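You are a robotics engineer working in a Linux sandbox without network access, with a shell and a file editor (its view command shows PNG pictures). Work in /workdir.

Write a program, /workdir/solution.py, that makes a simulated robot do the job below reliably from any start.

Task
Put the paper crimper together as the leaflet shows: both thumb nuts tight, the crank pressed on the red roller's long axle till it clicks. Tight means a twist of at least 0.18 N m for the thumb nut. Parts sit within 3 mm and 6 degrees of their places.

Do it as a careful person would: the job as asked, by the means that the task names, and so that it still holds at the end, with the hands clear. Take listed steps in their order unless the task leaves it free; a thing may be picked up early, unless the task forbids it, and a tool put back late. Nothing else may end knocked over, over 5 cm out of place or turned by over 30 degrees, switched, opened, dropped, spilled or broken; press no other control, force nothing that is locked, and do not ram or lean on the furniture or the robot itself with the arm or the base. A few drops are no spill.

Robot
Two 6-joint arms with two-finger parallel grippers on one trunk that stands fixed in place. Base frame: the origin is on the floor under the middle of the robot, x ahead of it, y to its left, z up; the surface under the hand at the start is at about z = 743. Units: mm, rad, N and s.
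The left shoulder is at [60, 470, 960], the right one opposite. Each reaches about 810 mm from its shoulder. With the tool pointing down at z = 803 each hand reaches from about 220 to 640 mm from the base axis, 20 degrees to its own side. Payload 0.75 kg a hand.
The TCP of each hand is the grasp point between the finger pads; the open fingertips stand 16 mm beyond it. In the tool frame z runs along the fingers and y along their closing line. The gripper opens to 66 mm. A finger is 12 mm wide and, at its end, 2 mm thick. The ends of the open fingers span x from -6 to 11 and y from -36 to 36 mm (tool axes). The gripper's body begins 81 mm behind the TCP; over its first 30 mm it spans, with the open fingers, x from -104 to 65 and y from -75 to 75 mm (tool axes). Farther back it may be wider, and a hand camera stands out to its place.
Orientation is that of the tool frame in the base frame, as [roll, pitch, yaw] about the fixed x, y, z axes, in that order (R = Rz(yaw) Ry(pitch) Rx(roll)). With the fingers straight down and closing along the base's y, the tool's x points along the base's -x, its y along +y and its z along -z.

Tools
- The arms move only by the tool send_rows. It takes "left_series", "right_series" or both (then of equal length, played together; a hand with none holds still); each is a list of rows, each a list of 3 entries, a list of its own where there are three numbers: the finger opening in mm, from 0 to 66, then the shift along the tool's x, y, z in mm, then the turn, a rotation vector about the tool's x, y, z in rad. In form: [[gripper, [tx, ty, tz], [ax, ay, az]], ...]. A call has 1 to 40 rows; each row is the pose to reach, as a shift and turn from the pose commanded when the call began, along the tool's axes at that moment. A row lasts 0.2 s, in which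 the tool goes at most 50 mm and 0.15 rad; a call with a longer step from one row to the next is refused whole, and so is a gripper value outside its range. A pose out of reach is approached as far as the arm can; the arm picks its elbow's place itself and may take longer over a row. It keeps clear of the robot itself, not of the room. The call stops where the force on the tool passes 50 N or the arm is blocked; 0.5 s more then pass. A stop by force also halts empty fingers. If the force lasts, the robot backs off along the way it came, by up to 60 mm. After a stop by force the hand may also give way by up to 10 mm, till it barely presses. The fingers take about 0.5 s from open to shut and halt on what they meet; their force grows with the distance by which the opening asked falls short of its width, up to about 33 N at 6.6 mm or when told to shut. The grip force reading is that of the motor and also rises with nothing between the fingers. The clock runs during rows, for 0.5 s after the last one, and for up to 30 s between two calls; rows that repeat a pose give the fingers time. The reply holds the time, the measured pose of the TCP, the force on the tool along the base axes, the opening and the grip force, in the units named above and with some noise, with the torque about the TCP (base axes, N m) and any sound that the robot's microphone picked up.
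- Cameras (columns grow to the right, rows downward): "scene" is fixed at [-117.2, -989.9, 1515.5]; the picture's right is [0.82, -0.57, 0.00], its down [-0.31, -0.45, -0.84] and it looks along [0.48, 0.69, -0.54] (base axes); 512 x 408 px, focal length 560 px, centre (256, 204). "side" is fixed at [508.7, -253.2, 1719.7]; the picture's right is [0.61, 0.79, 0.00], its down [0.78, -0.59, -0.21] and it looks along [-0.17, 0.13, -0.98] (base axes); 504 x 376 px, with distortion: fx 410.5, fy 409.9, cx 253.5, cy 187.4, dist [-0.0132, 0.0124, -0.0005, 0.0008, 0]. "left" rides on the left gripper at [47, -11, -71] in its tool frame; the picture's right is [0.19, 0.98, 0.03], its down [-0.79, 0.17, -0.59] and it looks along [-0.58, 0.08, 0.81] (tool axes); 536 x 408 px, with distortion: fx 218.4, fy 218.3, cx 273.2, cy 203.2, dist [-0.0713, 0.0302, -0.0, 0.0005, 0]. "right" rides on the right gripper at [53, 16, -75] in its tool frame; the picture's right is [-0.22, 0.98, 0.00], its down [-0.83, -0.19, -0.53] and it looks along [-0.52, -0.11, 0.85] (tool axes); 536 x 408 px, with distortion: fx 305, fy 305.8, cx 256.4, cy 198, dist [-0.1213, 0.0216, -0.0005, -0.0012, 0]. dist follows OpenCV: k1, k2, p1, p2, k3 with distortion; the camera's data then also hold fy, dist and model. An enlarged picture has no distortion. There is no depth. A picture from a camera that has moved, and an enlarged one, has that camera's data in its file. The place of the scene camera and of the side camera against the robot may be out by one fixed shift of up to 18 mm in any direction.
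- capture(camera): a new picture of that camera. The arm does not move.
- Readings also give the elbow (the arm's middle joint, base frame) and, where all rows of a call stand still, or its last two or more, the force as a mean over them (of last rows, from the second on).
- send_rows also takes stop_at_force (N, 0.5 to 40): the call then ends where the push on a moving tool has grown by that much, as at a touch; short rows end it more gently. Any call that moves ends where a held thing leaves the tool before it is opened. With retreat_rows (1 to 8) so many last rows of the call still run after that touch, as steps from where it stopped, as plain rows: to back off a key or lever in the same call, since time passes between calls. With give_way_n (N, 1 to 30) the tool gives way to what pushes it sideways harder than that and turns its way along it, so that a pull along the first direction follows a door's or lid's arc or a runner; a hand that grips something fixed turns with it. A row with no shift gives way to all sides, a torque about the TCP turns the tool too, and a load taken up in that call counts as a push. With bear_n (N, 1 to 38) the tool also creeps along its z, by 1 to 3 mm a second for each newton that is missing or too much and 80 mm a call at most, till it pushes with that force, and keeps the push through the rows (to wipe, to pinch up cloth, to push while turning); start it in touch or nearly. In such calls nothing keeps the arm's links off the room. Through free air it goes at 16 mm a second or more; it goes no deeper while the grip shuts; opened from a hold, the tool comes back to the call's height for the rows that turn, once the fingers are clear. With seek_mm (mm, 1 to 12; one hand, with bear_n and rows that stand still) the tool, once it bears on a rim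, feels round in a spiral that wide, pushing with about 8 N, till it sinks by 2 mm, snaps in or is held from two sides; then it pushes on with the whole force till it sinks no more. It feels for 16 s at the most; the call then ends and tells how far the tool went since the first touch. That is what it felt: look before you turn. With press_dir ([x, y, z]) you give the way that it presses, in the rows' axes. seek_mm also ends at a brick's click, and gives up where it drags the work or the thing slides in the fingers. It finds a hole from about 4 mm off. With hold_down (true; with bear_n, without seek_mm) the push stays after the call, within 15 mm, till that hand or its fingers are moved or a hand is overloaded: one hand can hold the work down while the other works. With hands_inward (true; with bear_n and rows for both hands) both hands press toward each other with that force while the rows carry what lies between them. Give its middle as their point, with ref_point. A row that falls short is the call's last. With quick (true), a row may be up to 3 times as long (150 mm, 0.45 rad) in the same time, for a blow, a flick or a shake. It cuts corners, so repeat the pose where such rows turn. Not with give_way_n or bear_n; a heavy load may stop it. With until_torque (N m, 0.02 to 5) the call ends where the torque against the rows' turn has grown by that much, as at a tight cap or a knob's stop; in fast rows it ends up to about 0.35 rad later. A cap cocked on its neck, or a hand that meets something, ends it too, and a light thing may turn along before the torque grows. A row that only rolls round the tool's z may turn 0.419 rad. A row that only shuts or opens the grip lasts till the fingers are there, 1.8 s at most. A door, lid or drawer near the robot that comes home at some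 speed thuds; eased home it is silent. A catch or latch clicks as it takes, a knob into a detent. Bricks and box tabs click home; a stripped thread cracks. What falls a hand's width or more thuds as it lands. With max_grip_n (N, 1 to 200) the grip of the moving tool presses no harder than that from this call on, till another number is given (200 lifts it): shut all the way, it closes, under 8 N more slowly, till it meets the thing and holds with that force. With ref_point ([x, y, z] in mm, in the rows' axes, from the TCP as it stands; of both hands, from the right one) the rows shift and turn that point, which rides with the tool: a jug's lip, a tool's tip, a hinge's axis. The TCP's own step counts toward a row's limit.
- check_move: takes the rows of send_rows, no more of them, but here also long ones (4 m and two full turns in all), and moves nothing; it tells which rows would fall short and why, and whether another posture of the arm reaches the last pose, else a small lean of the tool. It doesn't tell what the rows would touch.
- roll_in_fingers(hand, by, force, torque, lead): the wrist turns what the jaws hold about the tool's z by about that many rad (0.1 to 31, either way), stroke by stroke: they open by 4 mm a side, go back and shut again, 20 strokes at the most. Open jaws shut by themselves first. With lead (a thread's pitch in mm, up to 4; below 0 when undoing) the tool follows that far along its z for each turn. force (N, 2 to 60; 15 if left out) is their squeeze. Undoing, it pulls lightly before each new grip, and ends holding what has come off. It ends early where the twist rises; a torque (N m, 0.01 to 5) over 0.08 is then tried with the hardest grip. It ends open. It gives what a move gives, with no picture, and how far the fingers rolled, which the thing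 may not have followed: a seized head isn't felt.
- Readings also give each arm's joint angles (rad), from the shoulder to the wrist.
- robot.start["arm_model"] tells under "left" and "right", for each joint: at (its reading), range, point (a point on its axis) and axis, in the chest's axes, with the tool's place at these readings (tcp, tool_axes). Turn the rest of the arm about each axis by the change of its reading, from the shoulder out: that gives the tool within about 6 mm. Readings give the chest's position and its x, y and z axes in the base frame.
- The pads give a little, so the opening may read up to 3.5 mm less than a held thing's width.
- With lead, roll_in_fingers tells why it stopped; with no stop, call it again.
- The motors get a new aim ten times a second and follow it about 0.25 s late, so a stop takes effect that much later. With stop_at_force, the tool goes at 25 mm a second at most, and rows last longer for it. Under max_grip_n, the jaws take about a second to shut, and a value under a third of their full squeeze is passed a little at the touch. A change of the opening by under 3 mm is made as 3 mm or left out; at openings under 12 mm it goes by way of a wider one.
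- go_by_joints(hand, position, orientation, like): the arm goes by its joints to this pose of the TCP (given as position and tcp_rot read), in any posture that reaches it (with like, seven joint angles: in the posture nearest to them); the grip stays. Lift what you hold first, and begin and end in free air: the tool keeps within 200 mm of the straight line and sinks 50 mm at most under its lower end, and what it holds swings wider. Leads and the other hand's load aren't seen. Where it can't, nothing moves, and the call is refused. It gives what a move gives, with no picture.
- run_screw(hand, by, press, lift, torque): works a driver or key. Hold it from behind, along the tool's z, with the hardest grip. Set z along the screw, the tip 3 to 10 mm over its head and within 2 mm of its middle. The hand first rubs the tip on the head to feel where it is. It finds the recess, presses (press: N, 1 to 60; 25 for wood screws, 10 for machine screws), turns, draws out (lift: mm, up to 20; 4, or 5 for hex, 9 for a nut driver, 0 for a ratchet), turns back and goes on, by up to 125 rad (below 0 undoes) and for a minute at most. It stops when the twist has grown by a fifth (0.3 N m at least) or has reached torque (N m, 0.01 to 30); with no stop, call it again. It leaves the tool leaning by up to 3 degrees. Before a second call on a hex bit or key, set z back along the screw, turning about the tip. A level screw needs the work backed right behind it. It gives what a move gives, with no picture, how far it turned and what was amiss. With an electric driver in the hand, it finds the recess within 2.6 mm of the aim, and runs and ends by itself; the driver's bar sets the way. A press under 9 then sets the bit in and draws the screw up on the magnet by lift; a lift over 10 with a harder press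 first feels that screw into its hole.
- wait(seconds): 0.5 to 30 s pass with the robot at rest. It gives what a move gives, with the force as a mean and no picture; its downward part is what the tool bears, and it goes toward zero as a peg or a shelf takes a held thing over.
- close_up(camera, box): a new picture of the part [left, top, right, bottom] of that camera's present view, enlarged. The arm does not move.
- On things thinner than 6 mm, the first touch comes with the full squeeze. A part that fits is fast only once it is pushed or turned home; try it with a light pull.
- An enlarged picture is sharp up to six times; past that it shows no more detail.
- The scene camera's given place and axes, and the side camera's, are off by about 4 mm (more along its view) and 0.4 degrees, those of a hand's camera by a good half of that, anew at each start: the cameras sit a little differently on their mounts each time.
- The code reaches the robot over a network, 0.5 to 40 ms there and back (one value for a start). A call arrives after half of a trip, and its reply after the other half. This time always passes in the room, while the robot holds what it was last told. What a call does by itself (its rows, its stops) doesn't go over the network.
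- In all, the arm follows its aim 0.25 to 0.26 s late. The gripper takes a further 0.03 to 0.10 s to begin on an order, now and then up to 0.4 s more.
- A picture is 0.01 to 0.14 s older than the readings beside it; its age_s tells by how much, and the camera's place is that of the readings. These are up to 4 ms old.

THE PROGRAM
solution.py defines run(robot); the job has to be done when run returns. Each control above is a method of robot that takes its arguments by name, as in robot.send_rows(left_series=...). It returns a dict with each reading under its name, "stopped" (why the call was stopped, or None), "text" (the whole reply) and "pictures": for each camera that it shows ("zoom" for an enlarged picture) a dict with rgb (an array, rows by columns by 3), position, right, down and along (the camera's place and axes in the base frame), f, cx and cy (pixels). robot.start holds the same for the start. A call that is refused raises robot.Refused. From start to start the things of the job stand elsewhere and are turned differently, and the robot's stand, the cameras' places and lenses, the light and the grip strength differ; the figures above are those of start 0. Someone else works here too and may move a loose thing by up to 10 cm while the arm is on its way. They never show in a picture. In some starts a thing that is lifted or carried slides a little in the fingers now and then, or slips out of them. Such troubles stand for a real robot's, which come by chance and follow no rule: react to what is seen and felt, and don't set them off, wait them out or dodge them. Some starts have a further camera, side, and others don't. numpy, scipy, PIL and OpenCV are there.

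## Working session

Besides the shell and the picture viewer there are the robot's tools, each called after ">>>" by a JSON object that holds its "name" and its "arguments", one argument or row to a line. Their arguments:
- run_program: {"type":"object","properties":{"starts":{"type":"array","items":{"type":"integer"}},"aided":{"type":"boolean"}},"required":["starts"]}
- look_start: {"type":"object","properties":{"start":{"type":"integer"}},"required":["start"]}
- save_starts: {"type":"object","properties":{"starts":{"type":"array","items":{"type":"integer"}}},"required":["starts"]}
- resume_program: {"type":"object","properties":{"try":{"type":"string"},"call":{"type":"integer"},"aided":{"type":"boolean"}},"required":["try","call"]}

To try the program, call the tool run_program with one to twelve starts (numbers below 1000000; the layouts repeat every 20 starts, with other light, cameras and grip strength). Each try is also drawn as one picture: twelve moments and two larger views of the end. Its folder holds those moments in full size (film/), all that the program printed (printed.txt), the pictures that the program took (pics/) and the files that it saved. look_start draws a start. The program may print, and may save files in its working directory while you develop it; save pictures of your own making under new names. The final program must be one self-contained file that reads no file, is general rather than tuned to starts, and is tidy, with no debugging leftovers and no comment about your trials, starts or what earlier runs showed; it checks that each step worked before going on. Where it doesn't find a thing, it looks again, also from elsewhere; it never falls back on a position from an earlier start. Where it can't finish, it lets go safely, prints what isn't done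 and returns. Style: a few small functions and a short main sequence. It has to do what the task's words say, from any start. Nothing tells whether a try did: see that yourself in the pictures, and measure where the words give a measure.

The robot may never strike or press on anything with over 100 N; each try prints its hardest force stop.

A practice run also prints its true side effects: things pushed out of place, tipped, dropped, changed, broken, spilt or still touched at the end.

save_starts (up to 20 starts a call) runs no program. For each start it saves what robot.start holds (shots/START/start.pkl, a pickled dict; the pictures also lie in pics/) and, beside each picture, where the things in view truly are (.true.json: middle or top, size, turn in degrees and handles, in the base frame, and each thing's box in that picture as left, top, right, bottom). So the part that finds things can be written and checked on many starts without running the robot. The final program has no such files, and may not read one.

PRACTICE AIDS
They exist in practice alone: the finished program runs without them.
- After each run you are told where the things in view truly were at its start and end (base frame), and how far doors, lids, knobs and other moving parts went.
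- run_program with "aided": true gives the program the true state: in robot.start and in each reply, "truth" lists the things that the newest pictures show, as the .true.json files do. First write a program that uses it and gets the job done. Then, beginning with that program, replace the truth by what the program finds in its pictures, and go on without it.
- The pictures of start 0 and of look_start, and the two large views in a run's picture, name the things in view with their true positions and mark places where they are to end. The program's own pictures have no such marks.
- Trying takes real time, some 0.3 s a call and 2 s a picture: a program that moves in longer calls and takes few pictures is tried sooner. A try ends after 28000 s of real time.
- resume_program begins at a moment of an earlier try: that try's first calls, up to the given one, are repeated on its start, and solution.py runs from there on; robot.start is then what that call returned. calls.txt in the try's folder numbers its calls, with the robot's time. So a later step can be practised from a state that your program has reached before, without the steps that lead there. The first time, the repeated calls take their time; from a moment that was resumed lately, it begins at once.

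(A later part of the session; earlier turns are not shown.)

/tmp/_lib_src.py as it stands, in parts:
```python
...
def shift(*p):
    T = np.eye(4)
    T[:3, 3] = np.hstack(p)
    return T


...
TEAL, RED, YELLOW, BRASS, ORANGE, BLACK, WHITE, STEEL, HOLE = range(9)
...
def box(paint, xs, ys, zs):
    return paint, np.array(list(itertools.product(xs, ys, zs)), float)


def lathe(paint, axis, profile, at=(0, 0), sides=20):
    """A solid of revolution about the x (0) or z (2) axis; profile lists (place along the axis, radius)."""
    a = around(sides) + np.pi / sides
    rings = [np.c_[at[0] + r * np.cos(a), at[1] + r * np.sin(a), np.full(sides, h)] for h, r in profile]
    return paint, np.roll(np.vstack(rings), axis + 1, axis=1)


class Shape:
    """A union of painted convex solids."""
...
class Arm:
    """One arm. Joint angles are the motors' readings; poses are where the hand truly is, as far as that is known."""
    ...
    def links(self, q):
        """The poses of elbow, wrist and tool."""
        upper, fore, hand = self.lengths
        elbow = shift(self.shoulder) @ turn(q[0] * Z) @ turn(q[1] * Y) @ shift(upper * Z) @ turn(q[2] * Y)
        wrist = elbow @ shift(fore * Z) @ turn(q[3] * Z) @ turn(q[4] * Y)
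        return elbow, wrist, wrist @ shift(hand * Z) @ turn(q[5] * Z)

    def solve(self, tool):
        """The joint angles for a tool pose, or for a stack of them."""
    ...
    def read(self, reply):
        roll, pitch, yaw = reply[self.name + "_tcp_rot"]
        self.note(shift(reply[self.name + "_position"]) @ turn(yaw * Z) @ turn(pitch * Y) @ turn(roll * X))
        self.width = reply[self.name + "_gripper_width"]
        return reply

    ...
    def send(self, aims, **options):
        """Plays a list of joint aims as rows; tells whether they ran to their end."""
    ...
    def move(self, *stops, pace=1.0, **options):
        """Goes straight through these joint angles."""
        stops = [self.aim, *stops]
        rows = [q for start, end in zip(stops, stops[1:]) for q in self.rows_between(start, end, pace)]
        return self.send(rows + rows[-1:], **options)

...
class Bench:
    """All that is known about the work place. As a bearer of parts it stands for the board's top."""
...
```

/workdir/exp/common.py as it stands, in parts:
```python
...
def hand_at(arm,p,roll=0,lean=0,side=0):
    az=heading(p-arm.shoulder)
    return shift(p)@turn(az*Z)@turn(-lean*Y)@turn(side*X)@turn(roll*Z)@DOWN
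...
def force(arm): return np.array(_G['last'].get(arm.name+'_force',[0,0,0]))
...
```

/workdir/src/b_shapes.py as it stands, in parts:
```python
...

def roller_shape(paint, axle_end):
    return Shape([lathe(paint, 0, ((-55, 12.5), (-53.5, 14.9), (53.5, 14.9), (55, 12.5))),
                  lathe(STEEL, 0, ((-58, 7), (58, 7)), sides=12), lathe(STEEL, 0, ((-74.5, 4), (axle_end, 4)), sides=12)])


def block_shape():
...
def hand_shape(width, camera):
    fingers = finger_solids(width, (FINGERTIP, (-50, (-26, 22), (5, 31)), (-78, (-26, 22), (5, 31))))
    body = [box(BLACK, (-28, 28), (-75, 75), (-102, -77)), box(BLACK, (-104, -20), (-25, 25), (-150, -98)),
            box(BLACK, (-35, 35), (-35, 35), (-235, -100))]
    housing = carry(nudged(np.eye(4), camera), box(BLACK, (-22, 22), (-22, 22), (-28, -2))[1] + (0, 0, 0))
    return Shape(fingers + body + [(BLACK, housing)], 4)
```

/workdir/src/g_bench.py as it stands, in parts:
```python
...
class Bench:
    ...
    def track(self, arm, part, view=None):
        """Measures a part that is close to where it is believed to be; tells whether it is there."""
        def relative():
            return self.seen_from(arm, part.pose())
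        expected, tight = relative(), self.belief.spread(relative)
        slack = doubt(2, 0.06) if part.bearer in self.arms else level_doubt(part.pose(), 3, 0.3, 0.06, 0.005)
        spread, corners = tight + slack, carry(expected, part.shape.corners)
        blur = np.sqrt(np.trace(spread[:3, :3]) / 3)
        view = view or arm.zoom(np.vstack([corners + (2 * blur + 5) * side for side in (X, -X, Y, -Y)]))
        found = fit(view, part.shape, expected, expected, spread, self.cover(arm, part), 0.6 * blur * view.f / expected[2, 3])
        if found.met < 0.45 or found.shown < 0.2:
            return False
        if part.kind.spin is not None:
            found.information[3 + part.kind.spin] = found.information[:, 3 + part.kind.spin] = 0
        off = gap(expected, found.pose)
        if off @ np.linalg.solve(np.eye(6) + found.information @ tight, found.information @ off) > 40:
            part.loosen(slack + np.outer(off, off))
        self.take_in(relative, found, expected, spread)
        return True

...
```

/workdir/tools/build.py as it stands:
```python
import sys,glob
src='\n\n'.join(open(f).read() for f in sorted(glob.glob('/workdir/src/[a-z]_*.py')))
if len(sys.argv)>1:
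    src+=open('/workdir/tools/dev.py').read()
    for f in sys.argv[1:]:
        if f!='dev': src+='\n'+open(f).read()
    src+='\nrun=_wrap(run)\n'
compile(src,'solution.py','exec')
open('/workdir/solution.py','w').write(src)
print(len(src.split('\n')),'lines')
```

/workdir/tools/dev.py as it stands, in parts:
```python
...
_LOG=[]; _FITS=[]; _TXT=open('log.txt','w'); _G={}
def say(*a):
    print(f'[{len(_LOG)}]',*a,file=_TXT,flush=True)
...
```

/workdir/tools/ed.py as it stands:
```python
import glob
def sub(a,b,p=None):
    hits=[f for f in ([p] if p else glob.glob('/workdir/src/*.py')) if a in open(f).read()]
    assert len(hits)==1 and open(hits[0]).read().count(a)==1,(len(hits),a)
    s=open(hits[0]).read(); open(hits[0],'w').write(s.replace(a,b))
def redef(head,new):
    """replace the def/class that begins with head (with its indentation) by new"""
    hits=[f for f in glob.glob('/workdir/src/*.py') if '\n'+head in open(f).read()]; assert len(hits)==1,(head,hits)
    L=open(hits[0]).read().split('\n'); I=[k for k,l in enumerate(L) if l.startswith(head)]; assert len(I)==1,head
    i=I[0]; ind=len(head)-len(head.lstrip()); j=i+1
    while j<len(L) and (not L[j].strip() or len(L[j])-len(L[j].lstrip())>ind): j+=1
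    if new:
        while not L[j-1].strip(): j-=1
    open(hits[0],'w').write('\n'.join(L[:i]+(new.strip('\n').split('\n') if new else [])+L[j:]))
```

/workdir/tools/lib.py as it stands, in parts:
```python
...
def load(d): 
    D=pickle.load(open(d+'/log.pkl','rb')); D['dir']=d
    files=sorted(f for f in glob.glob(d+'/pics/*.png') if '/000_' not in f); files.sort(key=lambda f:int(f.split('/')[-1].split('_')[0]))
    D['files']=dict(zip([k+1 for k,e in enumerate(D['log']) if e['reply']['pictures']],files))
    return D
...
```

View /workdir/start0/pics/000_scene.png

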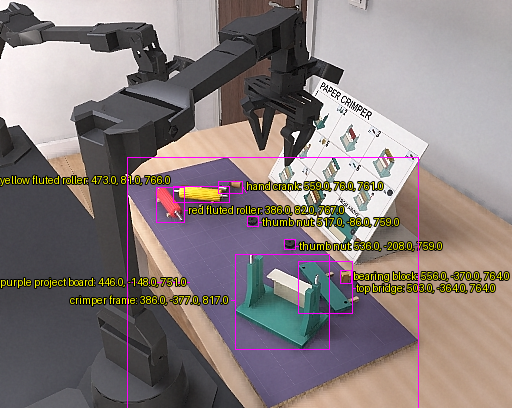

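View /workdir/runs/009_start47/film.png

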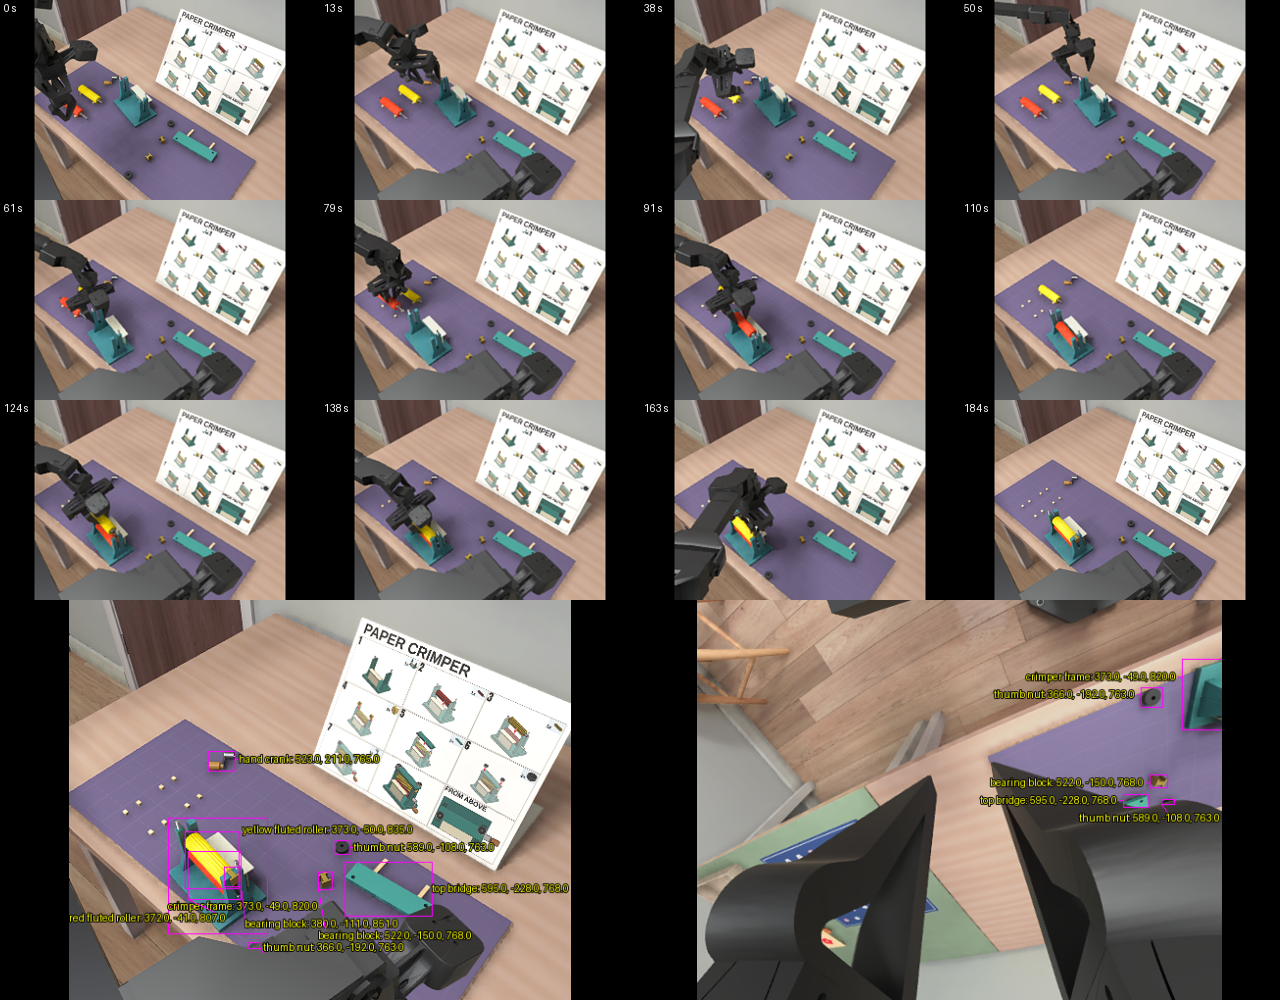

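```bash
cd /workdir && tools/lg 9 47 | grep -v "try " | head -190; cat tools/lib.py tools/show.py tools/sheet.py
```

```text
[0] true s 0.944047619047619 top [756.0, 883.0]
[3] saw other met 0.88 shown 0.41 chi 7 off [2.63 -1.47 -5.72 -0.12 -0.02 0.13] s 0.9600
[3] calibrate True
[5] saw frame met 0.82 shown 1.00 chi 1 off [0.67 -0.56 -4.71 1.22 -1.99 0.07] s 0.9637
[5] examine True
[7] saw frame met 0.82 shown 1.00 chi 2 off [4.42 -0.53 1.97 0.04 -0.22 0.45] s 0.9424
[9] saw frame met 0.82 shown 1.00 chi 1 off [-1.82 1.43 -0.16 0.36 0.15 -0.29] s 0.9420
[11] saw red roller met 0.76 shown 1.00 chi 8 off [-0.02 1.03 8.42 6.58 6.03 -0.01] s 0.9413
[12] saw yellow roller met 0.73 shown 1.00 chi 8 off [0.25 0.31 7.64 -3.99 -7.03 -0.07] s 0.9407
[13] saw crank met 0.58 shown 1.00 chi 20 off [0.36 -0.01 1.47 1.93 13.63 0. ] s 0.9406
[15] saw other met 0.90 shown 0.46 chi 1 off [-0.03 -0.36 -2.31 0.03 -0.02 -0. ] s 0.9406
[15] calibrate True
[17] saw frame met 0.79 shown 1.00 chi 1 off [0.88 15.08 -2.25 1.84 -1.04 -0.57] s 0.9412
[17] examine True
[19] saw frame met 0.78 shown 1.00 chi 1 off [0.77 1.35 0.64 0.46 -0.04 0.01] s 0.9406
[21] saw frame met 0.77 shown 1.00 chi 1 off [-0.28 -0.09 0.45 -0.26 -0.02 -0. ] s 0.9406
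[23] saw bridge met 0.88 shown 0.94 chi 2 off [-0.35 0.36 7.33 -0.25 0.45 0.05] s 0.9406
[24] saw first block met 0.61 shown 1.00 chi 0 off [-0.13 -0.06 -2.68 0.12 0.88 0. ] s 0.9406
[25] saw first block met 0.75 shown 1.00 chi 0 off [-0. 0. -2.54 -0.09 0.51 0. ] s 0.9406
[26] saw first nut met 0.77 shown 1.00 chi 0 off [-0. 0. 0.99 0.42 0.48 -0. ] s 0.9406
[29] saw first nut met 0.75 shown 1.00 chi 0 off [-0.26 -0.73 3.08 -0.06 -0.79 0.05] s 0.9405
[29] again second nut True
[30] plan frame left cost 1.14 room [20. 20.] [-0.61 1.15 0.63 -0.22 1.26 1.01] [-0.89 0.93 1.05 -0.2 1.01 0.78]
[32] saw frame met 0.79 shown 1.00 chi 3 off [-1.07 -0.21 0.29 0.13 0.08 -0.07] s 0.9416
[33] down 25 [0.37 -0.21 3.32 -0.21 0.04 0.1 ] [-5.2 3.9 2. ]
[34] saw frame met 0.74 shown 0.91 chi 1 off [0.22 -0.11 -0.11 -0.06 -0. 0.03] s 0.9418
[35] down 6 [0.73 -0.95 1.66 -0.33 -0.22 0.16] [0.1 -0.3 2.4]
[36] down 0 [-1.1 1.03 -4.08 0.08 0.55 -0.25] [-10.1 7.5 -0.4]
[37] grip 34.8 of 34.42276087791148 32.9
[38] saw frame met 0.69 shown 0.77 chi 1 off [0.49 1.15 -0.12 0.1 -0.21 0.26] s 0.9416
[39] slid [23.46 13.97 -0.62 -0.14 -0.35 2.77] [11. -5.5 4.5] [0.23, 0.51, -0.08]
[40] saw frame met 0.71 shown 0.76 chi 18 off [0.41 0.56 0.08 0.44 -0.31 -0.07] s 0.9416
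[41] slid [0.46 -1.58 -0.49 0.22 -0.1 0.32] [9. -3.9 3.4] [-0.07, -0.17, 0.21]
[42] saw frame met 0.72 shown 0.76 chi 6 off [0.12 0.13 0.21 0.18 -0.05 0.06] s 0.9416
[45] saw frame met 0.81 shown 1.00 chi 9 off [4.6 -6.79 0.02 0.08 0.06 6.78] s 0.9412
[46] plan red roller left cost 1.99 room [20. -0.91] [-0.92 0.92 1.25 0.18 1.33 -2.82] [-0.97 1.08 0.81 -0.15 1.07 0.58]
[48] saw red roller met 0.72 shown 0.88 chi 1 off [3.76 -0.05 -1.78 -8. -7.05 0.11] s 0.9410
[49] down 25 [-1.47 -2.75 -2.72 0.1 0.15 -0.2 ] [3.6 -5.3 -0.8]
[50] saw red roller met 0.73 shown 0.89 chi 25 off [-1.32 1.02 -1.15 -3.08 0.06 0.2 ] s 0.9419
[51] down 6 [1.77 -1.03 5.93 -0.68 -0.36 -0.11] [-2.8 1.9 0.8]
[52] down 0 [1.36 -0.78 2.75 -0.49 -0.15 0.11] [-0.3 -0.5 2.3]
[53] grip 27.2 of 28.235144523338068 33.0
[54] saw red roller met 0.68 shown 0.69 chi 1 off [-0.39 0.48 -0.79 -1.96 -0.13 0.46] s 0.9420
[55] lifted 27.2 [0.7 -0.2 -5. ]
[56] saw red roller met 0.72 shown 0.69 chi 1 off [-0.1 -0.07 -0.22 -3.27 0. 0.02] s 0.9420
[56] in hand [-1.9 0.36 -3.05 0.05 0.31 0.64]
[58] saw red roller met 0.68 shown 0.69 chi 1 off [-0.01 -0.04 -0.04 -3.68 0.08 -0.04] s 0.9420
[59] saw frame met 0.87 shown 0.24 chi 4 off [-0.43 -0.57 0.73 -0.04 -0.08 -0.19] s 0.9433
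[60] at [-0.86 0.02 75.73 -0.06 0.17 0.04] [0.9 -0.2 1.3]
[61] at [-0.68 0.18 66.05 -0.07 0.17 0.05] [0.7 -0.9 1.5]
[62] saw frame met 0.85 shown 0.26 chi 2 off [0.28 0.28 0.22 0.07 -0.06 0.08] s 0.9430
[63] at [1.09 0.28 60.82 0.21 0.08 0.11] [-2.5 4. -0.7]
[64] at [1.24 1.3 58.98 0.42 -0.85 -0.34] [-6.3 8.7 -1.2]
[65] at [0.54 -0.2 54.52 0.17 -0.32 0.34] [3. -4.2 0.1]
[66] in 53.91733490536543 [0.64 -0.02 50.92 0.16 -0.09 0.24] [5.8 -7.2 0.2]
[67] in 29.458667452682715 [-1.49 -1.36 42.97 -0.53 0.65 -0.12] [-0.5 1.5 3.5]
[68] wiggled [-2.02 -1.65 34.63 -0.49 0.25 -0.3 ] [3.9 -5. -0.1]
[69] in 2 [-1.71 -1.01 12.08 -0.62 0.69 -0.26] [0.6 -0.1 1.1]
[70] in -2 [-1.69 -1. 8.97 -0.51 0.69 -0.28] [-4.4 6.8 13.2]
[71] saw red roller met 0.63 shown 0.27 chi 31 off [0.81 -0.07 0.45 -2.34 0.67 0.22] s 0.9429
[72] MISSED frame by left met 0.43 shown 0.53
[72] seen [-1.72 -1.23 8.91 0.62 0.84 -0.22]
[75] MISSED frame by left met 0.41 shown 0.86
[76] saw red roller met 0.79 shown 0.55 chi 25 off [2.2 -2.86 7.87 0.67 1.23 -1.3 ] s 0.9425
[76] released red roller [1.76 -2.53 6.96 -0. 1.08 -1.26]
[77] plan yellow roller left cost 0.53 room [20. 5.3] [-0.65 0.76 1.53 -0.09 0.75 0.73] [-1.04 1.01 0.85 0.08 1. 0.44]
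[79] saw yellow roller met 0.65 shown 0.92 chi 5 off [-0.25 -0.82 -0.52 -0.88 1.53 -0.4 ] s 0.9425
[80] down 25 [0.78 -4.8 4.98 -0.61 -0.13 -0.07] [0.6 -0.8 2.8]
[81] saw yellow roller met 0.72 shown 0.81 chi 30 off [-1.34 -0.28 -1.33 2.44 0.93 -0.19] s 0.9443
[82] down 6 [-0.75 0.16 0.58 -0.02 -0.18 0. ] [1.1 -1.4 2.3]
[83] down 0 [-1.7 1.81 -2.38 0.24 0.23 0.07] [-2.8 2.2 2.3]
[84] grip 27.2 of 28.276425145486613 33.1
[85] saw yellow roller met 0.67 shown 0.69 chi 11 off [2.54 0.03 -2.18 -1.57 2.38 0.09] s 0.9442
[86] lifted 27.2 [-0.3 0.4 -5.5]
[87] saw yellow roller met 0.72 shown 0.69 chi 6 off [-0.03 0.08 -0.01 3.55 -0.16 0.12] s 0.9442
[87] in hand [-1.72 0.37 1.31 -0.65 2.7 0.09]
[89] saw yellow roller met 0.70 shown 0.68 chi 9 off [0.03 -0.08 -0.36 2.15 0.47 -0.05] s 0.9442
[90] MISSED frame by left met 0.86 shown 0.14
[91] at [-2.12 0.52 48.18 -0.19 0.44 -0.24] [0.5 -0.9 2.3]
[92] at [-0.37 -1.13 38.43 -0.3 0.05 0.07] [1.3 -1.4 2.3]
[93] MISSED frame by left met 0.65 shown 0.15
[94] at [0.8 -2.97 36.03 -0.27 -0.01 -0.22] [3.8 -3.9 5.2]
[95] at [0.8 -2.97 35.83 -0.27 -0.01 -0.22] [-2. 4.7 3.6]
[96] at [0.71 -2.76 33.58 -0.39 0.16 -0.6 ] [0.8 4.7 3.4]
[97] at [0.82 -2.67 33.47 -0.28 0.15 -0.61] [4. -1.6 5.4]
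[98] at [1.48 -1.68 33.34 0.07 -0.37 0.12] [-1. 6.7 4.7]
[99] at [0.87 -1.62 30.58 -0.03 -0.19 0.14] [6.4 -5.7 7.2]
[100] in 25.72704865809545 [0.54 -1.69 28.33 -0.08 0.04 0.04] [5.5 -3.1 8. ]
[101] wiggled [-0.95 5.28 17.33 1.36 -0.16 2.88] [7.5 -9.8 4.6]
[102] in 15.363524329047724 [-0.22 3.02 14.24 0.13 0.22 0.24] [6.1 -7.5 5.5]
[103] in 2 [-0.43 2.84 12.34 0.17 0.22 0.06] [-7. 14.2 7.1]
[104] in -2 [-2.47 1.51 1.93 0.07 0.57 -0.14] [-4.1 7.5 10.1]
[105] saw yellow roller met 0.55 shown 0.75 chi 0 off [-0.38 -0.23 0.9 1.7 -1.77 1.27] s 0.9442
[106] saw frame met 0.76 shown 0.32 chi 1 off [-2.31 0.53 0.79 0.21 -0. 1.09] s 0.9442
[106] seen [-0.79 0.75 2.24 0.31 -0.92 0.43]
[109] saw frame met 0.82 shown 0.41 chi 3 off [0.23 0.02 -0.3 -0.02 -0.18 0.2 ] s 0.9435
[110] saw yellow roller met 0.72 shown 0.70 chi 12 off [-1.56 0.08 3.55 -0.13 -4.59 0.28] s 0.9432
[110] released yellow roller [-1.45 0.72 3.19 0. -4.4 1.17]
[111] plan first block right cost 0.03 room [17.7 2.58] [0.63 0.91 1.25 0.04 1.01 -1.09] [0.82 0.74 1.23 0.04 1.18 0.72]
[113] saw first block met 0.80 shown 1.00 chi 2 off [-0.16 0.67 0.7 -0.27 -0.07 0.42] s 0.9430
[114] down 25 [1.78 2.28 6.11 0.69 -0.1 -0.15] [1.6 0.7 2.1]
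[115] saw first block met 0.85 shown 1.00 chi 8 off [-0.15 -0.22 0.64 -0.06 0.61 0.83] s 0.9426
[116] down 6 [-0.19 -0.28 0.26 0.19 -0.16 -0.22] [0.8 0.3 2.3]
[117] down 0 [-0.83 0.57 -0.96 0.07 -0.05 -0.08] [-0.2 -1.4 2.8]
[118] grip 16.5 of 17.44943509749711 32.7
[119] saw first block met 0.85 shown 0.72 chi 1 off [-0.71 0.32 0.36 0.06 0.57 1.1 ] s 0.9426
[120] lifted 16.5 [0.6 -0.3 -4.8]
[121] saw first block met 0.86 shown 0.72 chi 0 off [-0.02 -0.06 0.16 0.01 0.07 0.14] s 0.9426
[121] in hand [-0.05 -0.39 2.03 0.24 0.72 0.91]
[123] saw first block met 0.86 shown 0.72 chi 3 off [-0.03 -0.05 0.18 -0.38 0.4 0.14] s 0.9426
[124] saw frame met 0.81 shown 0.61 chi 2 off [0.22 -0.22 -0.09 -0.02 0.23 0.06] s 0.9427
[125] at [-0.14 -1.45 40.58 -0.33 -0.67 0.03] [0.8 1. 3.2]
[126] at [1.51 -0.13 30.28 -0.13 0. 0.08] [0.8 1. 2.4]
[127] saw frame met 0.85 shown 0.47 chi 1 off [-0. -0.02 0.06 0.04 0.02 -0.06] s 0.9426
[128] at [0.1 1.28 24.3 0.38 0.48 -0.15] [1.4 0.3 1.5]
[129] at [0.2 -0.27 23.6 0.14 0.21 -0.03] [2.9 3.4 0.2]
[130] in 18.014390074536724 [0.17 -0.3 20.6 -0.03 -0.02 0.11] [2.2 2.4 1.9]
[131] wiggled [-3.16 0.01 17.49 0.15 0.09 0.01] [-3.3 -4.6 -1.3]
[132] in 11.507195037268362 [-0.12 -0.07 14.79 -0.14 -0.21 0.03] [-2.4 -3.5 2.7]
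[133] wiggled [-0.64 0.17 7.66 0.22 -0.09 0.05] [-1.3 -2.3 -3.4]
[134] in 2 [-0.25 -0.27 7.69 -0.13 -0.03 -0.05] [-1.1 -3.5 0.7]
[135] in -2 [-0. -1.26 0.9 -0.4 -0.03 0.1 ] [-2.4 -4.6 4.2]
[136] MISSED first block by right met 0.89 shown 0.19
[137] saw frame met 0.82 shown 0.37 chi 3 off [-0.13 -0.38 -0.21 -0. 0. 0.01] s 0.9428
[137] seen [-0.12 -0.87 0.59 -0.29 -0.13 0.16]
[140] saw frame met 0.82 shown 0.57 chi 2 off [0.3 -0.11 0.08 0.02 -0.04 0.1 ] s 0.9429
[141] saw first block met 0.87 shown 0.31 chi 0 off [0.15 0.37 -0.74 -0.28 0.46 0.69] s 0.9430
[141] released first block [-0.13 -0.31 -0.62 0.3 -0.45 0.62]
[142] Traceback (most recent call last):
 File "solution.py", line 867, in run
 try: main(_Logged(robot))
 ~~~~^^^^^^^^^^^^^^^^
 File "solution.py", line 1018, in run
 arm,seat,w=fetch(b,p,[shift(x*UPRIGHT_X,0,POST_TOP-12.15)@R for x in sides for R in yaws],24.4,62); sides.remove(np.sign(seat[0,3])); park(b,arm)
 ~~~~~^^^^^^^^^^^^^^^^^^^^^^^^^^^^^^^^^^^^^^^^^^^^^^^^^^^^^^^^^^^^^^^^^^^^^^^^^^^^^^^^^^
 File "solution.py", line 991, in fetch
 arm,g,w,goal=direct(b,part,[F@T for T in seats],**k); seat=inv(F)@goal
 ~~~~~~^^^^^^^^^^^^^^^^^^^^^^^^^^^^^^^^^
 File "solution.py", line 932, in direct
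 raise Exception('no plan '+part.name)
Exception: no plan second block

[142] cpu 13.412941144
import glob
_src=''.join(open(f).read()+'\n\n' for f in sorted(glob.glob('/workdir/src/[a-y]_*.py')))
open('/tmp/_lib_src.py','w').write(_src)
exec(compile(_src,'/tmp/_lib_src.py','exec'))
import pickle,sys,time
from sheet import sheet
np.set_printoptions(precision=2,suppress=True,linewidth=200,legacy='1.25')
def campose(p):
    T=np.eye(4); T[:3,:3]=np.array([p['right'],p['down'],p['along']]).T; return placed(turn(turn_vector(T)),np.array(p['position']))
def draw(view,items,z=1,crop=None):
    im=cv2.resize((view.rgb-15).astype(np.uint8)[...,::-1],None,fx=z,fy=z,interpolation=cv2.INTER_CUBIC).copy()
    for k,(M,T) in enumerate(items):
        for u in view.pixels(carry(T,M.outline(inv(T)[:3,3])[0])):
            if np.abs(u).max()<3000: cv2.circle(im,tuple((((u+.5)*z-.5)*16).astype(int)),int(9*z),[(0,0,255),(0,255,0),(255,255,0)][k%3],-1,cv2.LINE_AA,4)
    if crop:
        M,T=items[0]; u=view.pixels(carry(T,M.corners))*z; c=(u.min(0)+u.max(0))/2; h=int(min(np.ptp(u,axis=0).max()*1.15,900*z))
        im=cv2.resize(cv2.getRectSubPix(im,(h,h),tuple(c)),(crop,crop),interpolation=cv2.INTER_AREA)
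    return im
def shots(word,pat='runs/005_*'):
    for d in sorted(glob.glob(pat)):
        D=pickle.load(open(d+'/log.pkl','rb')); n=int(d.split('start')[1])
        s=[t for t in D['start']['truth'] if 'board' in t['name']][0]['size'][0]/840
        last=D['start']
        for e in D['log']:
            if e['call']=='send_rows': last=e['reply']
            if e['call']=='close_up' and word in e['note']['name']:
                yield dict(n=n,s=s,cam=e['args']['camera'],t=e['note'],pic=e['reply']['pictures']['zoom'],read=last,start=D['start'])
def load(d): 
    D=pickle.load(open(d+'/log.pkl','rb')); D['dir']=d
    files=sorted(f for f in glob.glob(d+'/pics/*.png') if '/000_' not in f); files.sort(key=lambda f:int(f.split('/')[-1].split('_')[0]))
    D['files']=dict(zip([k+1 for k,e in enumerate(D['log']) if e['reply']['pictures']],files))
    return D
def picture(D,call):
    p=dict(list(D['log'][call-1]['reply']['pictures'].values())[0]); p['rgb']=cv2.imread(D['files'][call])[...,::-1]; return p
import sys; sys.path+=['/workdir/tools']
from lib import *
SH={'frame':FRAME,'red':RED_ROLLER,'yellow':YELLOW_ROLLER,'block':BLOCK,'bridge':BRIDGE,'nut':NUT,'crank':CRANK}
def shape_of(n): return next((v.shape for k,v in SH.items() if k in n),None)
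if __name__=='__main__':
    ims=[];lab=[];cols=3;sc=1;raw=False
    for a in sys.argv[1:]:
        if a=='raw': raw=True; continue
        if a[0]=='c': cols=int(a[1:]); sc=min(1,3/cols); continue
        r,s,cs=a.split(':'); D=load(f'/workdir/runs/{int(r):03d}_start{s}')
        for c in map(int,cs.split(',')):
            F=[f for f in D['fits'] if f['call']==c and shape_of(f['name'])]; it=[]
            if F and not raw:
                f=max(F,key=lambda f:f['met']+f['used']); it=[(shape_of(f['name']),f['pose']),(shape_of(f['name']),f['expected'])][:1 if f['used'] else 2]
            ims.append(draw(View(picture(D,c)),it)); lab.append(f"{s}:{c} "+(f"{f['met']:.2f}" if it else ''))
    sheet(ims,min(cols,len(ims)),'/workdir/view/a.png',sc,lab)
import sys, cv2, numpy as np
def sheet(imgs, cols, out, scale=1.0, labels=None):
    h=max(i.shape[0] for i in imgs); w=max(i.shape[1] for i in imgs)
    rows=(len(imgs)+cols-1)//cols
    S=np.zeros((rows*h,cols*w,3),np.uint8)
    for k,i in enumerate(imgs):
        r,c=divmod(k,cols); S[r*h:r*h+i.shape[0],c*w:c*w+i.shape[1]]=i
        if labels: cv2.putText(S,str(labels[k]),(c*w+4,r*h+18),cv2.FONT_HERSHEY_SIMPLEX,0.6,(0,0,255),2)
    if scale!=1: S=cv2.resize(S,None,fx=scale,fy=scale,interpolation=cv2.INTER_AREA if scale<1 else cv2.INTER_CUBIC)
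    cv2.imwrite(out,S)
if __name__=='__main__':
    out,cols,scale=sys.argv[1],int(sys.argv[2]),float(sys.argv[3])
    fs=sys.argv[4:]
    sheet([cv2.imread(f) for f in fs],cols,out,scale,[f.replace('/pics','').replace('.png','')[-22:] for f in fs])
```

```bash
cd /workdir && export PYTHONPATH=tools && python - <<'E'
from ed import *
redef('def roller_shape','''
def roller_shape(paint, axle_end):
    return Shape([lathe(paint, 0, ((-54.3, 13.8), (-53.3, 15.4), (53.3, 15.4), (54.3, 13.8))),
                  lathe(STEEL, 0, ((-57.3, 7.8), (57.3, 7.8)), sides=12), lathe(STEEL, 0, ((-74.6, 3.8), (axle_end, 3.8)), sides=12)])
''')
sub('box(BLACK, (-22, 22), (-22, 22), (-28, -2))[1] + (0, 0, 0))','box(BLACK, (-12, 12), (-12, 12), (-24, -1))[1])')
sub('found.shown < 0.2','found.shown < 0.1')
E
cat >> tools/dev.py <<'E'
_sd=Arm.send
def _send(s,aims,**k):
    a0,q0=s.aim.copy(),s.q.copy(); r=_sd(s,aims,**k)
    _LOG[-1]['move']=dict(arm=s.name,a0=a0,q0=q0,aims=np.array(aims),q=s.q.copy()); return r
Arm.send=_send
E
cat > exp/e6.py <<'E'
def run(robot):
    b=Bench(robot); rng=np.random.default_rng(1); R=[]
    for arm in b.arms: arm.move(arm.home)
    for arm,p in((b.left,(365,5,990)),(b.right,(365,-115,990))):
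        T0=hand_at(arm,np.array(p,float),.7,0)
        arm.move(arm.solve(shift(60*Z)@T0)); arm.move(arm.solve(T0),pace=.4)
        def step(tag,d,n,rest,**k):
            A=arm.links(arm.aim)[-1]; a0,q0=arm.aim.copy(),arm.q.copy()
            rows=[arm.solve(shift(np.array(d)*u)@A) for u in np.linspace(0,1,n+1)[1:]]
            arm.send(rows+rows[-1:]*rest,**k); qs=[arm.q.copy()]
            for w in(.5,):
                arm.read(robot.wait(seconds=w)); qs.append(arm.q.copy())
            R.append(dict(tag=tag,arm=arm.name,d=d,n=n,rest=rest,a0=a0,q0=q0,a=arm.aim.copy(),qs=qs,f=force(arm)))
        for k in range(24): step('down',(0,0,-(1,2,3,5)[k%4]),1,(0,2)[k//4%2])
        step('up',(0,0,66),4,1); step('re',(0,0,-25),3,1)
        for k in range(30):
            d=np.r_[rng.normal(size=2)*1.5,-1.5]; step('side',d,1,1)
        for k in range(8): step('zero',(0,0,0),1,1)
        step('up',(0,0,70),4,1); step('re',(0,0,0),1,1)
        A=arm.links(arm.q)[-1]
        step('bear',(0,0,0),1,3,bear_n=3); say('bear',arm.links(arm.q)[-1][:3,3]-A[:3,3])
        step('after',(0,0,0),1,1); say('after',arm.links(arm.q)[-1][:3,3]-A[:3,3])
        arm.aim=arm.q.copy(); arm.move(arm.solve(shift(80*Z)@T0)); arm.move(arm.home)
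    _G['extra']=R
E
python tools/build.py exp/common.py exp/e6.py
```

```text
996 lines
```

>>> {"name": "run_program", "arguments": {
  "starts": [47,52,46],
  "aided": true
}}

```text
start 47: the program ran to its end; ended at 298 s after 282 calls; force stops 0; side effects: none; picture: runs/010_start47/film.png
truly, at the start (base frame, mm): crimper frame middle [525.0, 29.0, 820.0], turned 91.0 degrees; red fluted roller middle [338.0, 153.0, 770.0], turned 20.0 degrees; yellow fluted roller middle [418.0, 184.0, 770.0], turned 14.0 degrees; bearing block middle [449.0, -179.0, 768.0], turned -170.0 degrees; bearing block middle [522.0, -150.0, 768.0], turned -101.0 degrees; top bridge middle [595.0, -228.0, 767.0], turned 109.0 degrees; thumb nut middle [590.0, -108.0, 763.0], turned -47.0 degrees; thumb nut middle [366.0, -192.0, 763.0], turned -155.0 degrees; hand crank middle [523.0, 211.0, 765.0], turned -128.0 degrees; purple project board middle [475.0, -35.0, 756.0], turned -75.0 degrees
truly, at the end (base frame, mm): crimper frame middle [525.0, 29.0, 820.0], turned 91.0 degrees; red fluted roller middle [338.0, 153.0, 770.0], turned 20.0 degrees; yellow fluted roller middle [418.0, 184.0, 770.0], turned 14.0 degrees; bearing block middle [449.0, -179.0, 768.0], turned -170.0 degrees; bearing block middle [522.0, -150.0, 768.0], turned -101.0 degrees; top bridge middle [595.0, -228.0, 767.0], turned 109.0 degrees; thumb nut middle [590.0, -108.0, 763.0], turned -47.0 degrees; thumb nut middle [366.0, -192.0, 763.0], turned -155.0 degrees; hand crank middle [523.0, 211.0, 765.0], turned -128.0 degrees

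start 52: the program ran to its end; ended at 299 s after 282 calls; force stops 0; side effects: none; picture: runs/010_start52/film.png
truly, at the start (base frame, mm): crimper frame middle [320.0, -46.0, 806.0], turned 80.0 degrees; red fluted roller middle [323.0, 237.0, 755.0], turned 78.0 degrees; yellow fluted roller middle [411.0, 250.0, 755.0], turned 2.0 degrees; bearing block middle [459.0, 141.0, 753.0], turned 121.0 degrees; bearing block middle [445.0, -128.0, 753.0], turned 20.0 degrees; top bridge middle [533.0, -217.0, 752.0], turned 76.0 degrees; thumb nut middle [544.0, 64.0, 747.0], turned -54.0 degrees; thumb nut middle [516.0, -76.0, 747.0], turned -55.0 degrees; hand crank middle [518.0, 255.0, 749.0], turned -73.0 degrees; purple project board middle [420.0, 15.0, 740.0], turned -88.0 degrees
truly, at the end (base frame, mm): crimper frame middle [320.0, -46.0, 806.0], turned 80.0 degrees; red fluted roller middle [323.0, 237.0, 755.0], turned 78.0 degrees; yellow fluted roller middle [411.0, 250.0, 755.0], turned 2.0 degrees; bearing block middle [459.0, 141.0, 753.0], turned 121.0 degrees; bearing block middle [445.0, -128.0, 753.0], turned 20.0 degrees; top bridge middle [533.0, -217.0, 752.0], turned 76.0 degrees; thumb nut middle [544.0, 64.0, 747.0], turned -54.0 degrees; thumb nut middle [516.0, -76.0, 747.0], turned -55.0 degrees; hand crank middle [518.0, 255.0, 749.0], turned -73.0 degrees

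start 46: the program ran to its end; ended at 297 s after 282 calls; force stops 0; side effects: none; picture: runs/010_start46/film.png
truly, at the start (base frame, mm): crimper frame middle [433.0, -115.0, 823.0], turned 126.0 degrees; red fluted roller middle [355.0, 117.0, 773.0], turned -3.0 degrees; yellow fluted roller middle [442.0, 113.0, 773.0], turned -9.0 degrees; bearing block middle [271.0, -367.0, 770.0], turned 85.0 degrees; bearing block middle [381.0, -338.0, 770.0], turned 148.0 degrees; top bridge middle [484.0, -325.0, 770.0], turned 96.0 degrees; thumb nut middle [240.0, -267.0, 765.0], turned -179.0 degrees; thumb nut middle [232.0, -343.0, 765.0], turned 53.0 degrees; hand crank middle [518.0, 84.0, 767.0], turned 90.0 degrees; purple project board middle [406.0, -114.0, 758.0], turned -99.0 degrees
truly, at the end (base frame, mm): crimper frame middle [433.0, -115.0, 823.0], turned 126.0 degrees; red fluted roller middle [355.0, 117.0, 773.0], turned -3.0 degrees; yellow fluted roller middle [442.0, 113.0, 773.0], turned -9.0 degrees; bearing block middle [271.0, -367.0, 770.0], turned 85.0 degrees; bearing block middle [381.0, -338.0, 770.0], turned 148.0 degrees; top bridge middle [484.0, -325.0, 770.0], turned 96.0 degrees; thumb nut middle [240.0, -267.0, 765.0], turned -179.0 degrees; thumb nut middle [232.0, -343.0, 765.0], turned 53.0 degrees; hand crank middle [518.0, 84.0, 767.0], turned 90.0 degrees
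```

```bash
cd /workdir && export PYTHONPATH=tools OMP_NUM_THREADS=1 && cat > exp/t13.py <<'E'
from lib import *
D=load('runs/010_start47'); 
class Rb: start=D['start']
for n in('left','right'): Rb.start['pictures'][n]['rgb']=np.zeros((408,536,3))
b=Bench(Rb); A={'left':b.left,'right':b.right}
np.set_printoptions(precision=1)
for r in D['extra'][:68]:
    a=A[r['arm']]; P=lambda q:a.links(q)[-1][:3,3]
    if r['tag']=='side' and np.random.rand()<.5: continue
    print(r['tag'],np.array(r['d']),r['rest'],'moved',P(r['qs'][0])-P(r['q0']),'creep',P(r['qs'][1])-P(r['qs'][0]),'lead',((r['qs'][1]-r['a'])*1e3).round().astype(int))
E
python exp/t13.py | tr -s ' ' | sed 's/\[ /[/g'; tools/lg 10 47 | grep -v wait
```

```text
[138] bear [0.7 -0.7 -25.1]
[140] after [0.7 -0.7 -25.1]
[278] bear [0.9 0.8 -2. ]
[280] after [0.9 0.8 -2. ]
[282] cpu 1.04135833Traceback (most recent call last):
  File "/workdir/exp/t13.py", line 1, in <module>
    from lib import *
  File "/workdir/tools/lib.py", line 4, in <module>
    exec(compile(_src,'/tmp/_lib_src.py','exec'))
    ~~~~^^^^^^^^^^^^^^^^^^^^^^^^^^^^^^^^^^^^^^^^^
  File "/tmp/_lib_src.py", line 10, in <module>
    import cv2
ModuleNotFoundError: No module named 'cv2'
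```

```bash
cd /workdir && echo "PP=$PYTHONPATH"; which python; cat > env.sh <<'E'
cd /workdir; export PYTHONPATH=$PYTHONPATH:/workdir/tools OMP_NUM_THREADS=1
sq() { tr -s ' ' | sed 's/\[ /[/g' | cut -c1-${W:-190}; }
E
. ./env.sh; python exp/t13.py | sq
```

```text
/bin/python
down [0 0 -1] 0 moved [0.1 -0.3 -2.1] creep [0. 0. 0.] lead [-1 15 -44 -3 23 1]
down [0 0 -2] 0 moved [0.1 -0.1 -5.8] creep [0. -0. -0.1] lead [-1 12 -24 -3 10 1]
down [0 0 -3] 0 moved [0.2 -0.2 -5.1] creep [0. 0. 0.] lead [-1 18 -28 -2 12 -1]
down [0 0 -5] 0 moved [-0.1 0.1 -9.9] creep [0. 0. 0.] lead [-1 25 -25 -3 12 -1]
down [0 0 -1] 2 moved [0. 0. 0.] creep [0. 0. 0.] lead [-1 27 -32 -3 17 -1]
down [0 0 -2] 2 moved [0.1 -0.2 -2.6] creep [0. 0. 0.] lead [-1 30 -36 -3 19 -1]
down [0 0 -3] 2 moved [-0.1 0.1 -6. ] creep [0. 0. 0.] lead [-2 34 -33 -2 18 -1]
down [0 0 -5] 2 moved [-0.2 0.2 -9.4] creep [0. 0. 0.] lead [-1 35 -20 -3 10 0]
down [0 0 -1] 0 moved [0.1 -0.1 0.1] creep [0. 0. 0.] lead [-1 38 -29 -3 16 0]
down [0 0 -2] 0 moved [0.2 -0.1 -2.1] creep [-0.7 0.4 -0.9] lead [-2 34 -19 -2 11 -1]
down [0 0 -3] 0 moved [0.6 -0.4 -2.4] creep [0. 0.1 -0.2] lead [-1 38 -27 -3 14 0]
down [0 0 -5] 0 moved [-0.3 0.2 -4.3] creep [-0. -0. 0.1] lead [-1 36 -26 -3 15 0]
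down [0 0 -1] 2 moved [0.2 0.3 -1.2] creep [0. 0. 0.] lead [-1 35 -23 -3 13 0]
down [0 0 -2] 2 moved [-0.1 -0.3 -2.1] creep [0. 0. 0.] lead [-1 36 -25 -3 14 0]
down [0 0 -3] 2 moved [-0.2 0.3 -3.2] creep [0. 0. 0.] lead [-1 34 -20 -3 11 0]
down [0 0 -5] 2 moved [0.4 -0.5 -3.6] creep [0. 0. 0.] lead [-1 36 -29 -3 16 2]
down [0 0 -1] 0 moved [-0.3 0.4 -2.6] creep [0. -0. 0.1] lead [-1 35 -22 -3 12 0]
down [0 0 -2] 0 moved [0. -0.4 -1.5] creep [0. 0.5 -0.7] lead [-1 35 -21 -3 11 2]
down [0 0 -3] 0 moved [-0.1 -0.5 -1.9] creep [-0.1 0.9 -0.7] lead [-1 32 -17 -3 10 2]
down [0 0 -5] 0 moved [-0.1 -0.7 -5.1] creep [-0. 0. -0.2] lead [-2 34 -19 -2 9 1]
down [0 0 -1] 2 moved [0.1 -0.2 -0.3] creep [0. 0. 0.] lead [-2 35 -25 -2 13 1]
down [0 0 -2] 2 moved [0.4 0.3 -1.5] creep [0. 0. 0.] lead [-1 34 -25 -3 13 2]
down [0 0 -3] 2 moved [-0.3 -0.1 -3. ] creep [0. 0. 0.] lead [-2 34 -24 -3 13 2]
down [0 0 -5] 2 moved [-0.2 0.3 -5.8] creep [0. 0. 0.] lead [-2 33 -20 -2 10 1]
up [0 0 66] 1 moved [0.5 0.2 80.3] creep [0. 0. 0.] lead [-1 12 -28 -3 14 0]
re [0 0 -25] 1 moved [0.2 -0.7 -40.6] creep [0. 0. 0.] lead [-2 39 -27 -2 14 0]
side [0.5 1.2 -1.5] 1 moved [0. 0. -1.3] creep [0. 0. 0.] lead [-4 45 -39 -2 20 -2]
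side [-0.8 0.9 -1.5] 1 moved [0.3 -0.3 -4.2] creep [0. 0. 0.] lead [-4 40 -30 -2 13 0]
side [0.5 0.4 -1.5] 1 moved [0.3 1.3 -1.5] creep [0. 0. 0.] lead [-3 36 -22 -3 11 -2]
side [0. 0.8 -1.5] 1 moved [-0.2 0.4 -1. ] creep [0. 0. 0.] lead [-4 38 -27 -3 14 0]
side [-1.1 -0.2 -1.5] 1 moved [-0.3 0. -1.9] creep [0. 0. 0.] lead [-2 39 -28 -3 14 1]
side [-0.7 0.9 -1.5] 1 moved [-0.4 1.2 -1.5] creep [0. 0. 0.] lead [-1 38 -26 -3 13 2]
side [0. -0.4 -1.5] 1 moved [0.1 -0.2 -2.2] creep [0. 0. 0.] lead [2 34 -17 -3 8 5]
side [-4.1 -2.8 -1.5] 1 moved [-1.7 -1. -1.3] creep [0. 0. 0.] lead [2 32 -19 -2 10 5]
side [0.3 0.3 -1.5] 1 moved [0.3 -0.5 -0.5] creep [0. 0. 0.] lead [0 33 -28 -1 16 4]
side [3.2 -1.7 -1.5] 1 moved [1.3 -1.8 3.9] creep [0. 0. 0.] lead [-2 15 -13 -2 9 0]
side [-0.6 3.1 -1.5] 1 moved [-0.9 2. -7.8] creep [0. 0. 0.] lead [-4 31 -21 -2 11 -2]
side [0.3 0.2 -1.5] 1 moved [0.2 -0.9 -0.3] creep [0. 0. 0.] lead [-1 23 -17 -2 9 1]
side [-0.1 0.1 -1.5] 1 moved [-0.4 -0.2 -0. ] creep [0. 0. 0.] lead [1 19 -20 -1 16 2]
side [0.1 -0.8 -1.5] 1 moved [0.3 -1.1 0.1] creep [0. 0. 0.] lead [1 16 -21 -2 15 2]
side [1.4 -0. -1.5] 1 moved [0.6 0.1 -1.8] creep [0. 0. -0.1] lead [-3 2 -11 -3 9 -1]
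side [-1.9 -0.5 -1.5] 1 moved [0.2 -0.6 -0.6] creep [0. 0. 0.] lead [0 6 -22 -3 13 2]
zero [0 0 0] 1 moved [0. 0. 0.] creep [0. 0. 0.] lead [0 6 -22 -3 13 2]
zero [0 0 0] 1 moved [0. 0. 0.] creep [0. 0. 0.] lead [0 6 -22 -3 13 2]
zero [0 0 0] 1 moved [0. 0. 0.] creep [0. 0. 0.] lead [0 6 -22 -3 13 2]
zero [0 0 0] 1 moved [0. 0. 0.] creep [0. 0. 0.] lead [0 6 -22 -3 13 2]
zero [0 0 0] 1 moved [0. 0. 0.] creep [0. 0. 0.] lead [0 6 -22 -3 13 2]
zero [0 0 0] 1 moved [0. 0. 0.] creep [0. 0. 0.] lead [0 6 -22 -3 13 2]
zero [0 0 0] 1 moved [0. 0. 0.] creep [0. 0. 0.] lead [0 6 -22 -3 13 2]
zero [0 0 0] 1 moved [0. 0. 0.] creep [0. 0. 0.] lead [0 6 -22 -3 13 2]
up [0 0 70] 1 moved [-0.7 2. 70.2] creep [-0.4 0.5 -1.6] lead [0 -22 37 -1 -18 1]
re [0 0 0] 1 moved [0. 0. 0.] creep [0. 0. 0.] lead [0 -22 37 -1 -18 1]
bear [0 0 0] 3 moved [0.9 -0.9 -25.3] creep [-0.2 0.2 0.2] lead [1 -57 194 -2 -111 2]
after [0 0 0] 1 moved [0. 0. 0.] creep [0. 0. 0.] lead [1 -57 194 -2 -111 2]
```

```bash
. /workdir/env.sh; sed -i 's/(365,5,990)/(365,5,900)/; s/(365,-115,990)/(365,-115,900)/; s/shift(60\*Z)@T0/shift(35*Z)@T0/; s/shift(80\*Z)@T0/shift(30*Z)@T0/' exp/e6.py; python tools/build.py exp/common.py exp/e6.py
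```

```text
996 lines
```

>>> {"name": "run_program", "arguments": {
  "starts": [47,67],
  "aided": true
}}

```text
start 47: the program ran to its end; ended at 297 s after 282 calls; force stops 0; side effects: none; picture: runs/011_start47/film.png
truly, at the start (base frame, mm): crimper frame middle [525.0, 29.0, 820.0], turned 91.0 degrees; red fluted roller middle [338.0, 153.0, 770.0], turned 20.0 degrees; yellow fluted roller middle [418.0, 184.0, 770.0], turned 14.0 degrees; bearing block middle [449.0, -179.0, 768.0], turned -170.0 degrees; bearing block middle [522.0, -150.0, 768.0], turned -101.0 degrees; top bridge middle [595.0, -228.0, 767.0], turned 109.0 degrees; thumb nut middle [590.0, -108.0, 763.0], turned -47.0 degrees; thumb nut middle [366.0, -192.0, 763.0], turned -155.0 degrees; hand crank middle [523.0, 211.0, 765.0], turned -128.0 degrees; purple project board middle [475.0, -35.0, 756.0], turned -75.0 degrees
truly, at the end (base frame, mm): crimper frame middle [525.0, 29.0, 820.0], turned 91.0 degrees; red fluted roller middle [338.0, 153.0, 770.0], turned 20.0 degrees; yellow fluted roller middle [418.0, 184.0, 770.0], turned 14.0 degrees; bearing block middle [449.0, -179.0, 768.0], turned -170.0 degrees; bearing block middle [522.0, -150.0, 768.0], turned -101.0 degrees; top bridge middle [595.0, -228.0, 767.0], turned 109.0 degrees; thumb nut middle [590.0, -108.0, 763.0], turned -47.0 degrees; thumb nut middle [366.0, -192.0, 763.0], turned -155.0 degrees; hand crank middle [523.0, 211.0, 765.0], turned -128.0 degrees

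start 67: the program ran to its end; ended at 295 s after 282 calls; force stops 0; side effects: none; picture: runs/011_start67/film.png
truly, at the start (base frame, mm): crimper frame middle [525.0, 29.0, 820.0], turned 91.0 degrees; red fluted roller middle [338.0, 153.0, 770.0], turned 20.0 degrees; yellow fluted roller middle [418.0, 184.0, 770.0], turned 14.0 degrees; bearing block middle [449.0, -179.0, 768.0], turned -170.0 degrees; bearing block middle [522.0, -150.0, 768.0], turned -101.0 degrees; top bridge middle [595.0, -228.0, 767.0], turned 109.0 degrees; thumb nut middle [590.0, -108.0, 763.0], turned -47.0 degrees; thumb nut middle [366.0, -192.0, 763.0], turned -155.0 degrees; hand crank middle [523.0, 211.0, 765.0], turned -128.0 degrees; purple project board middle [475.0, -35.0, 756.0], turned -75.0 degrees
truly, at the end (base frame, mm): crimper frame middle [525.0, 29.0, 820.0], turned 91.0 degrees; red fluted roller middle [338.0, 153.0, 770.0], turned 20.0 degrees; yellow fluted roller middle [418.0, 184.0, 770.0], turned 14.0 degrees; bearing block middle [449.0, -179.0, 768.0], turned -170.0 degrees; bearing block middle [522.0, -150.0, 768.0], turned -101.0 degrees; top bridge middle [595.0, -228.0, 767.0], turned 109.0 degrees; thumb nut middle [590.0, -108.0, 763.0], turned -47.0 degrees; thumb nut middle [366.0, -192.0, 763.0], turned -155.0 degrees; hand crank middle [523.0, 211.0, 765.0], turned -128.0 degrees
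```

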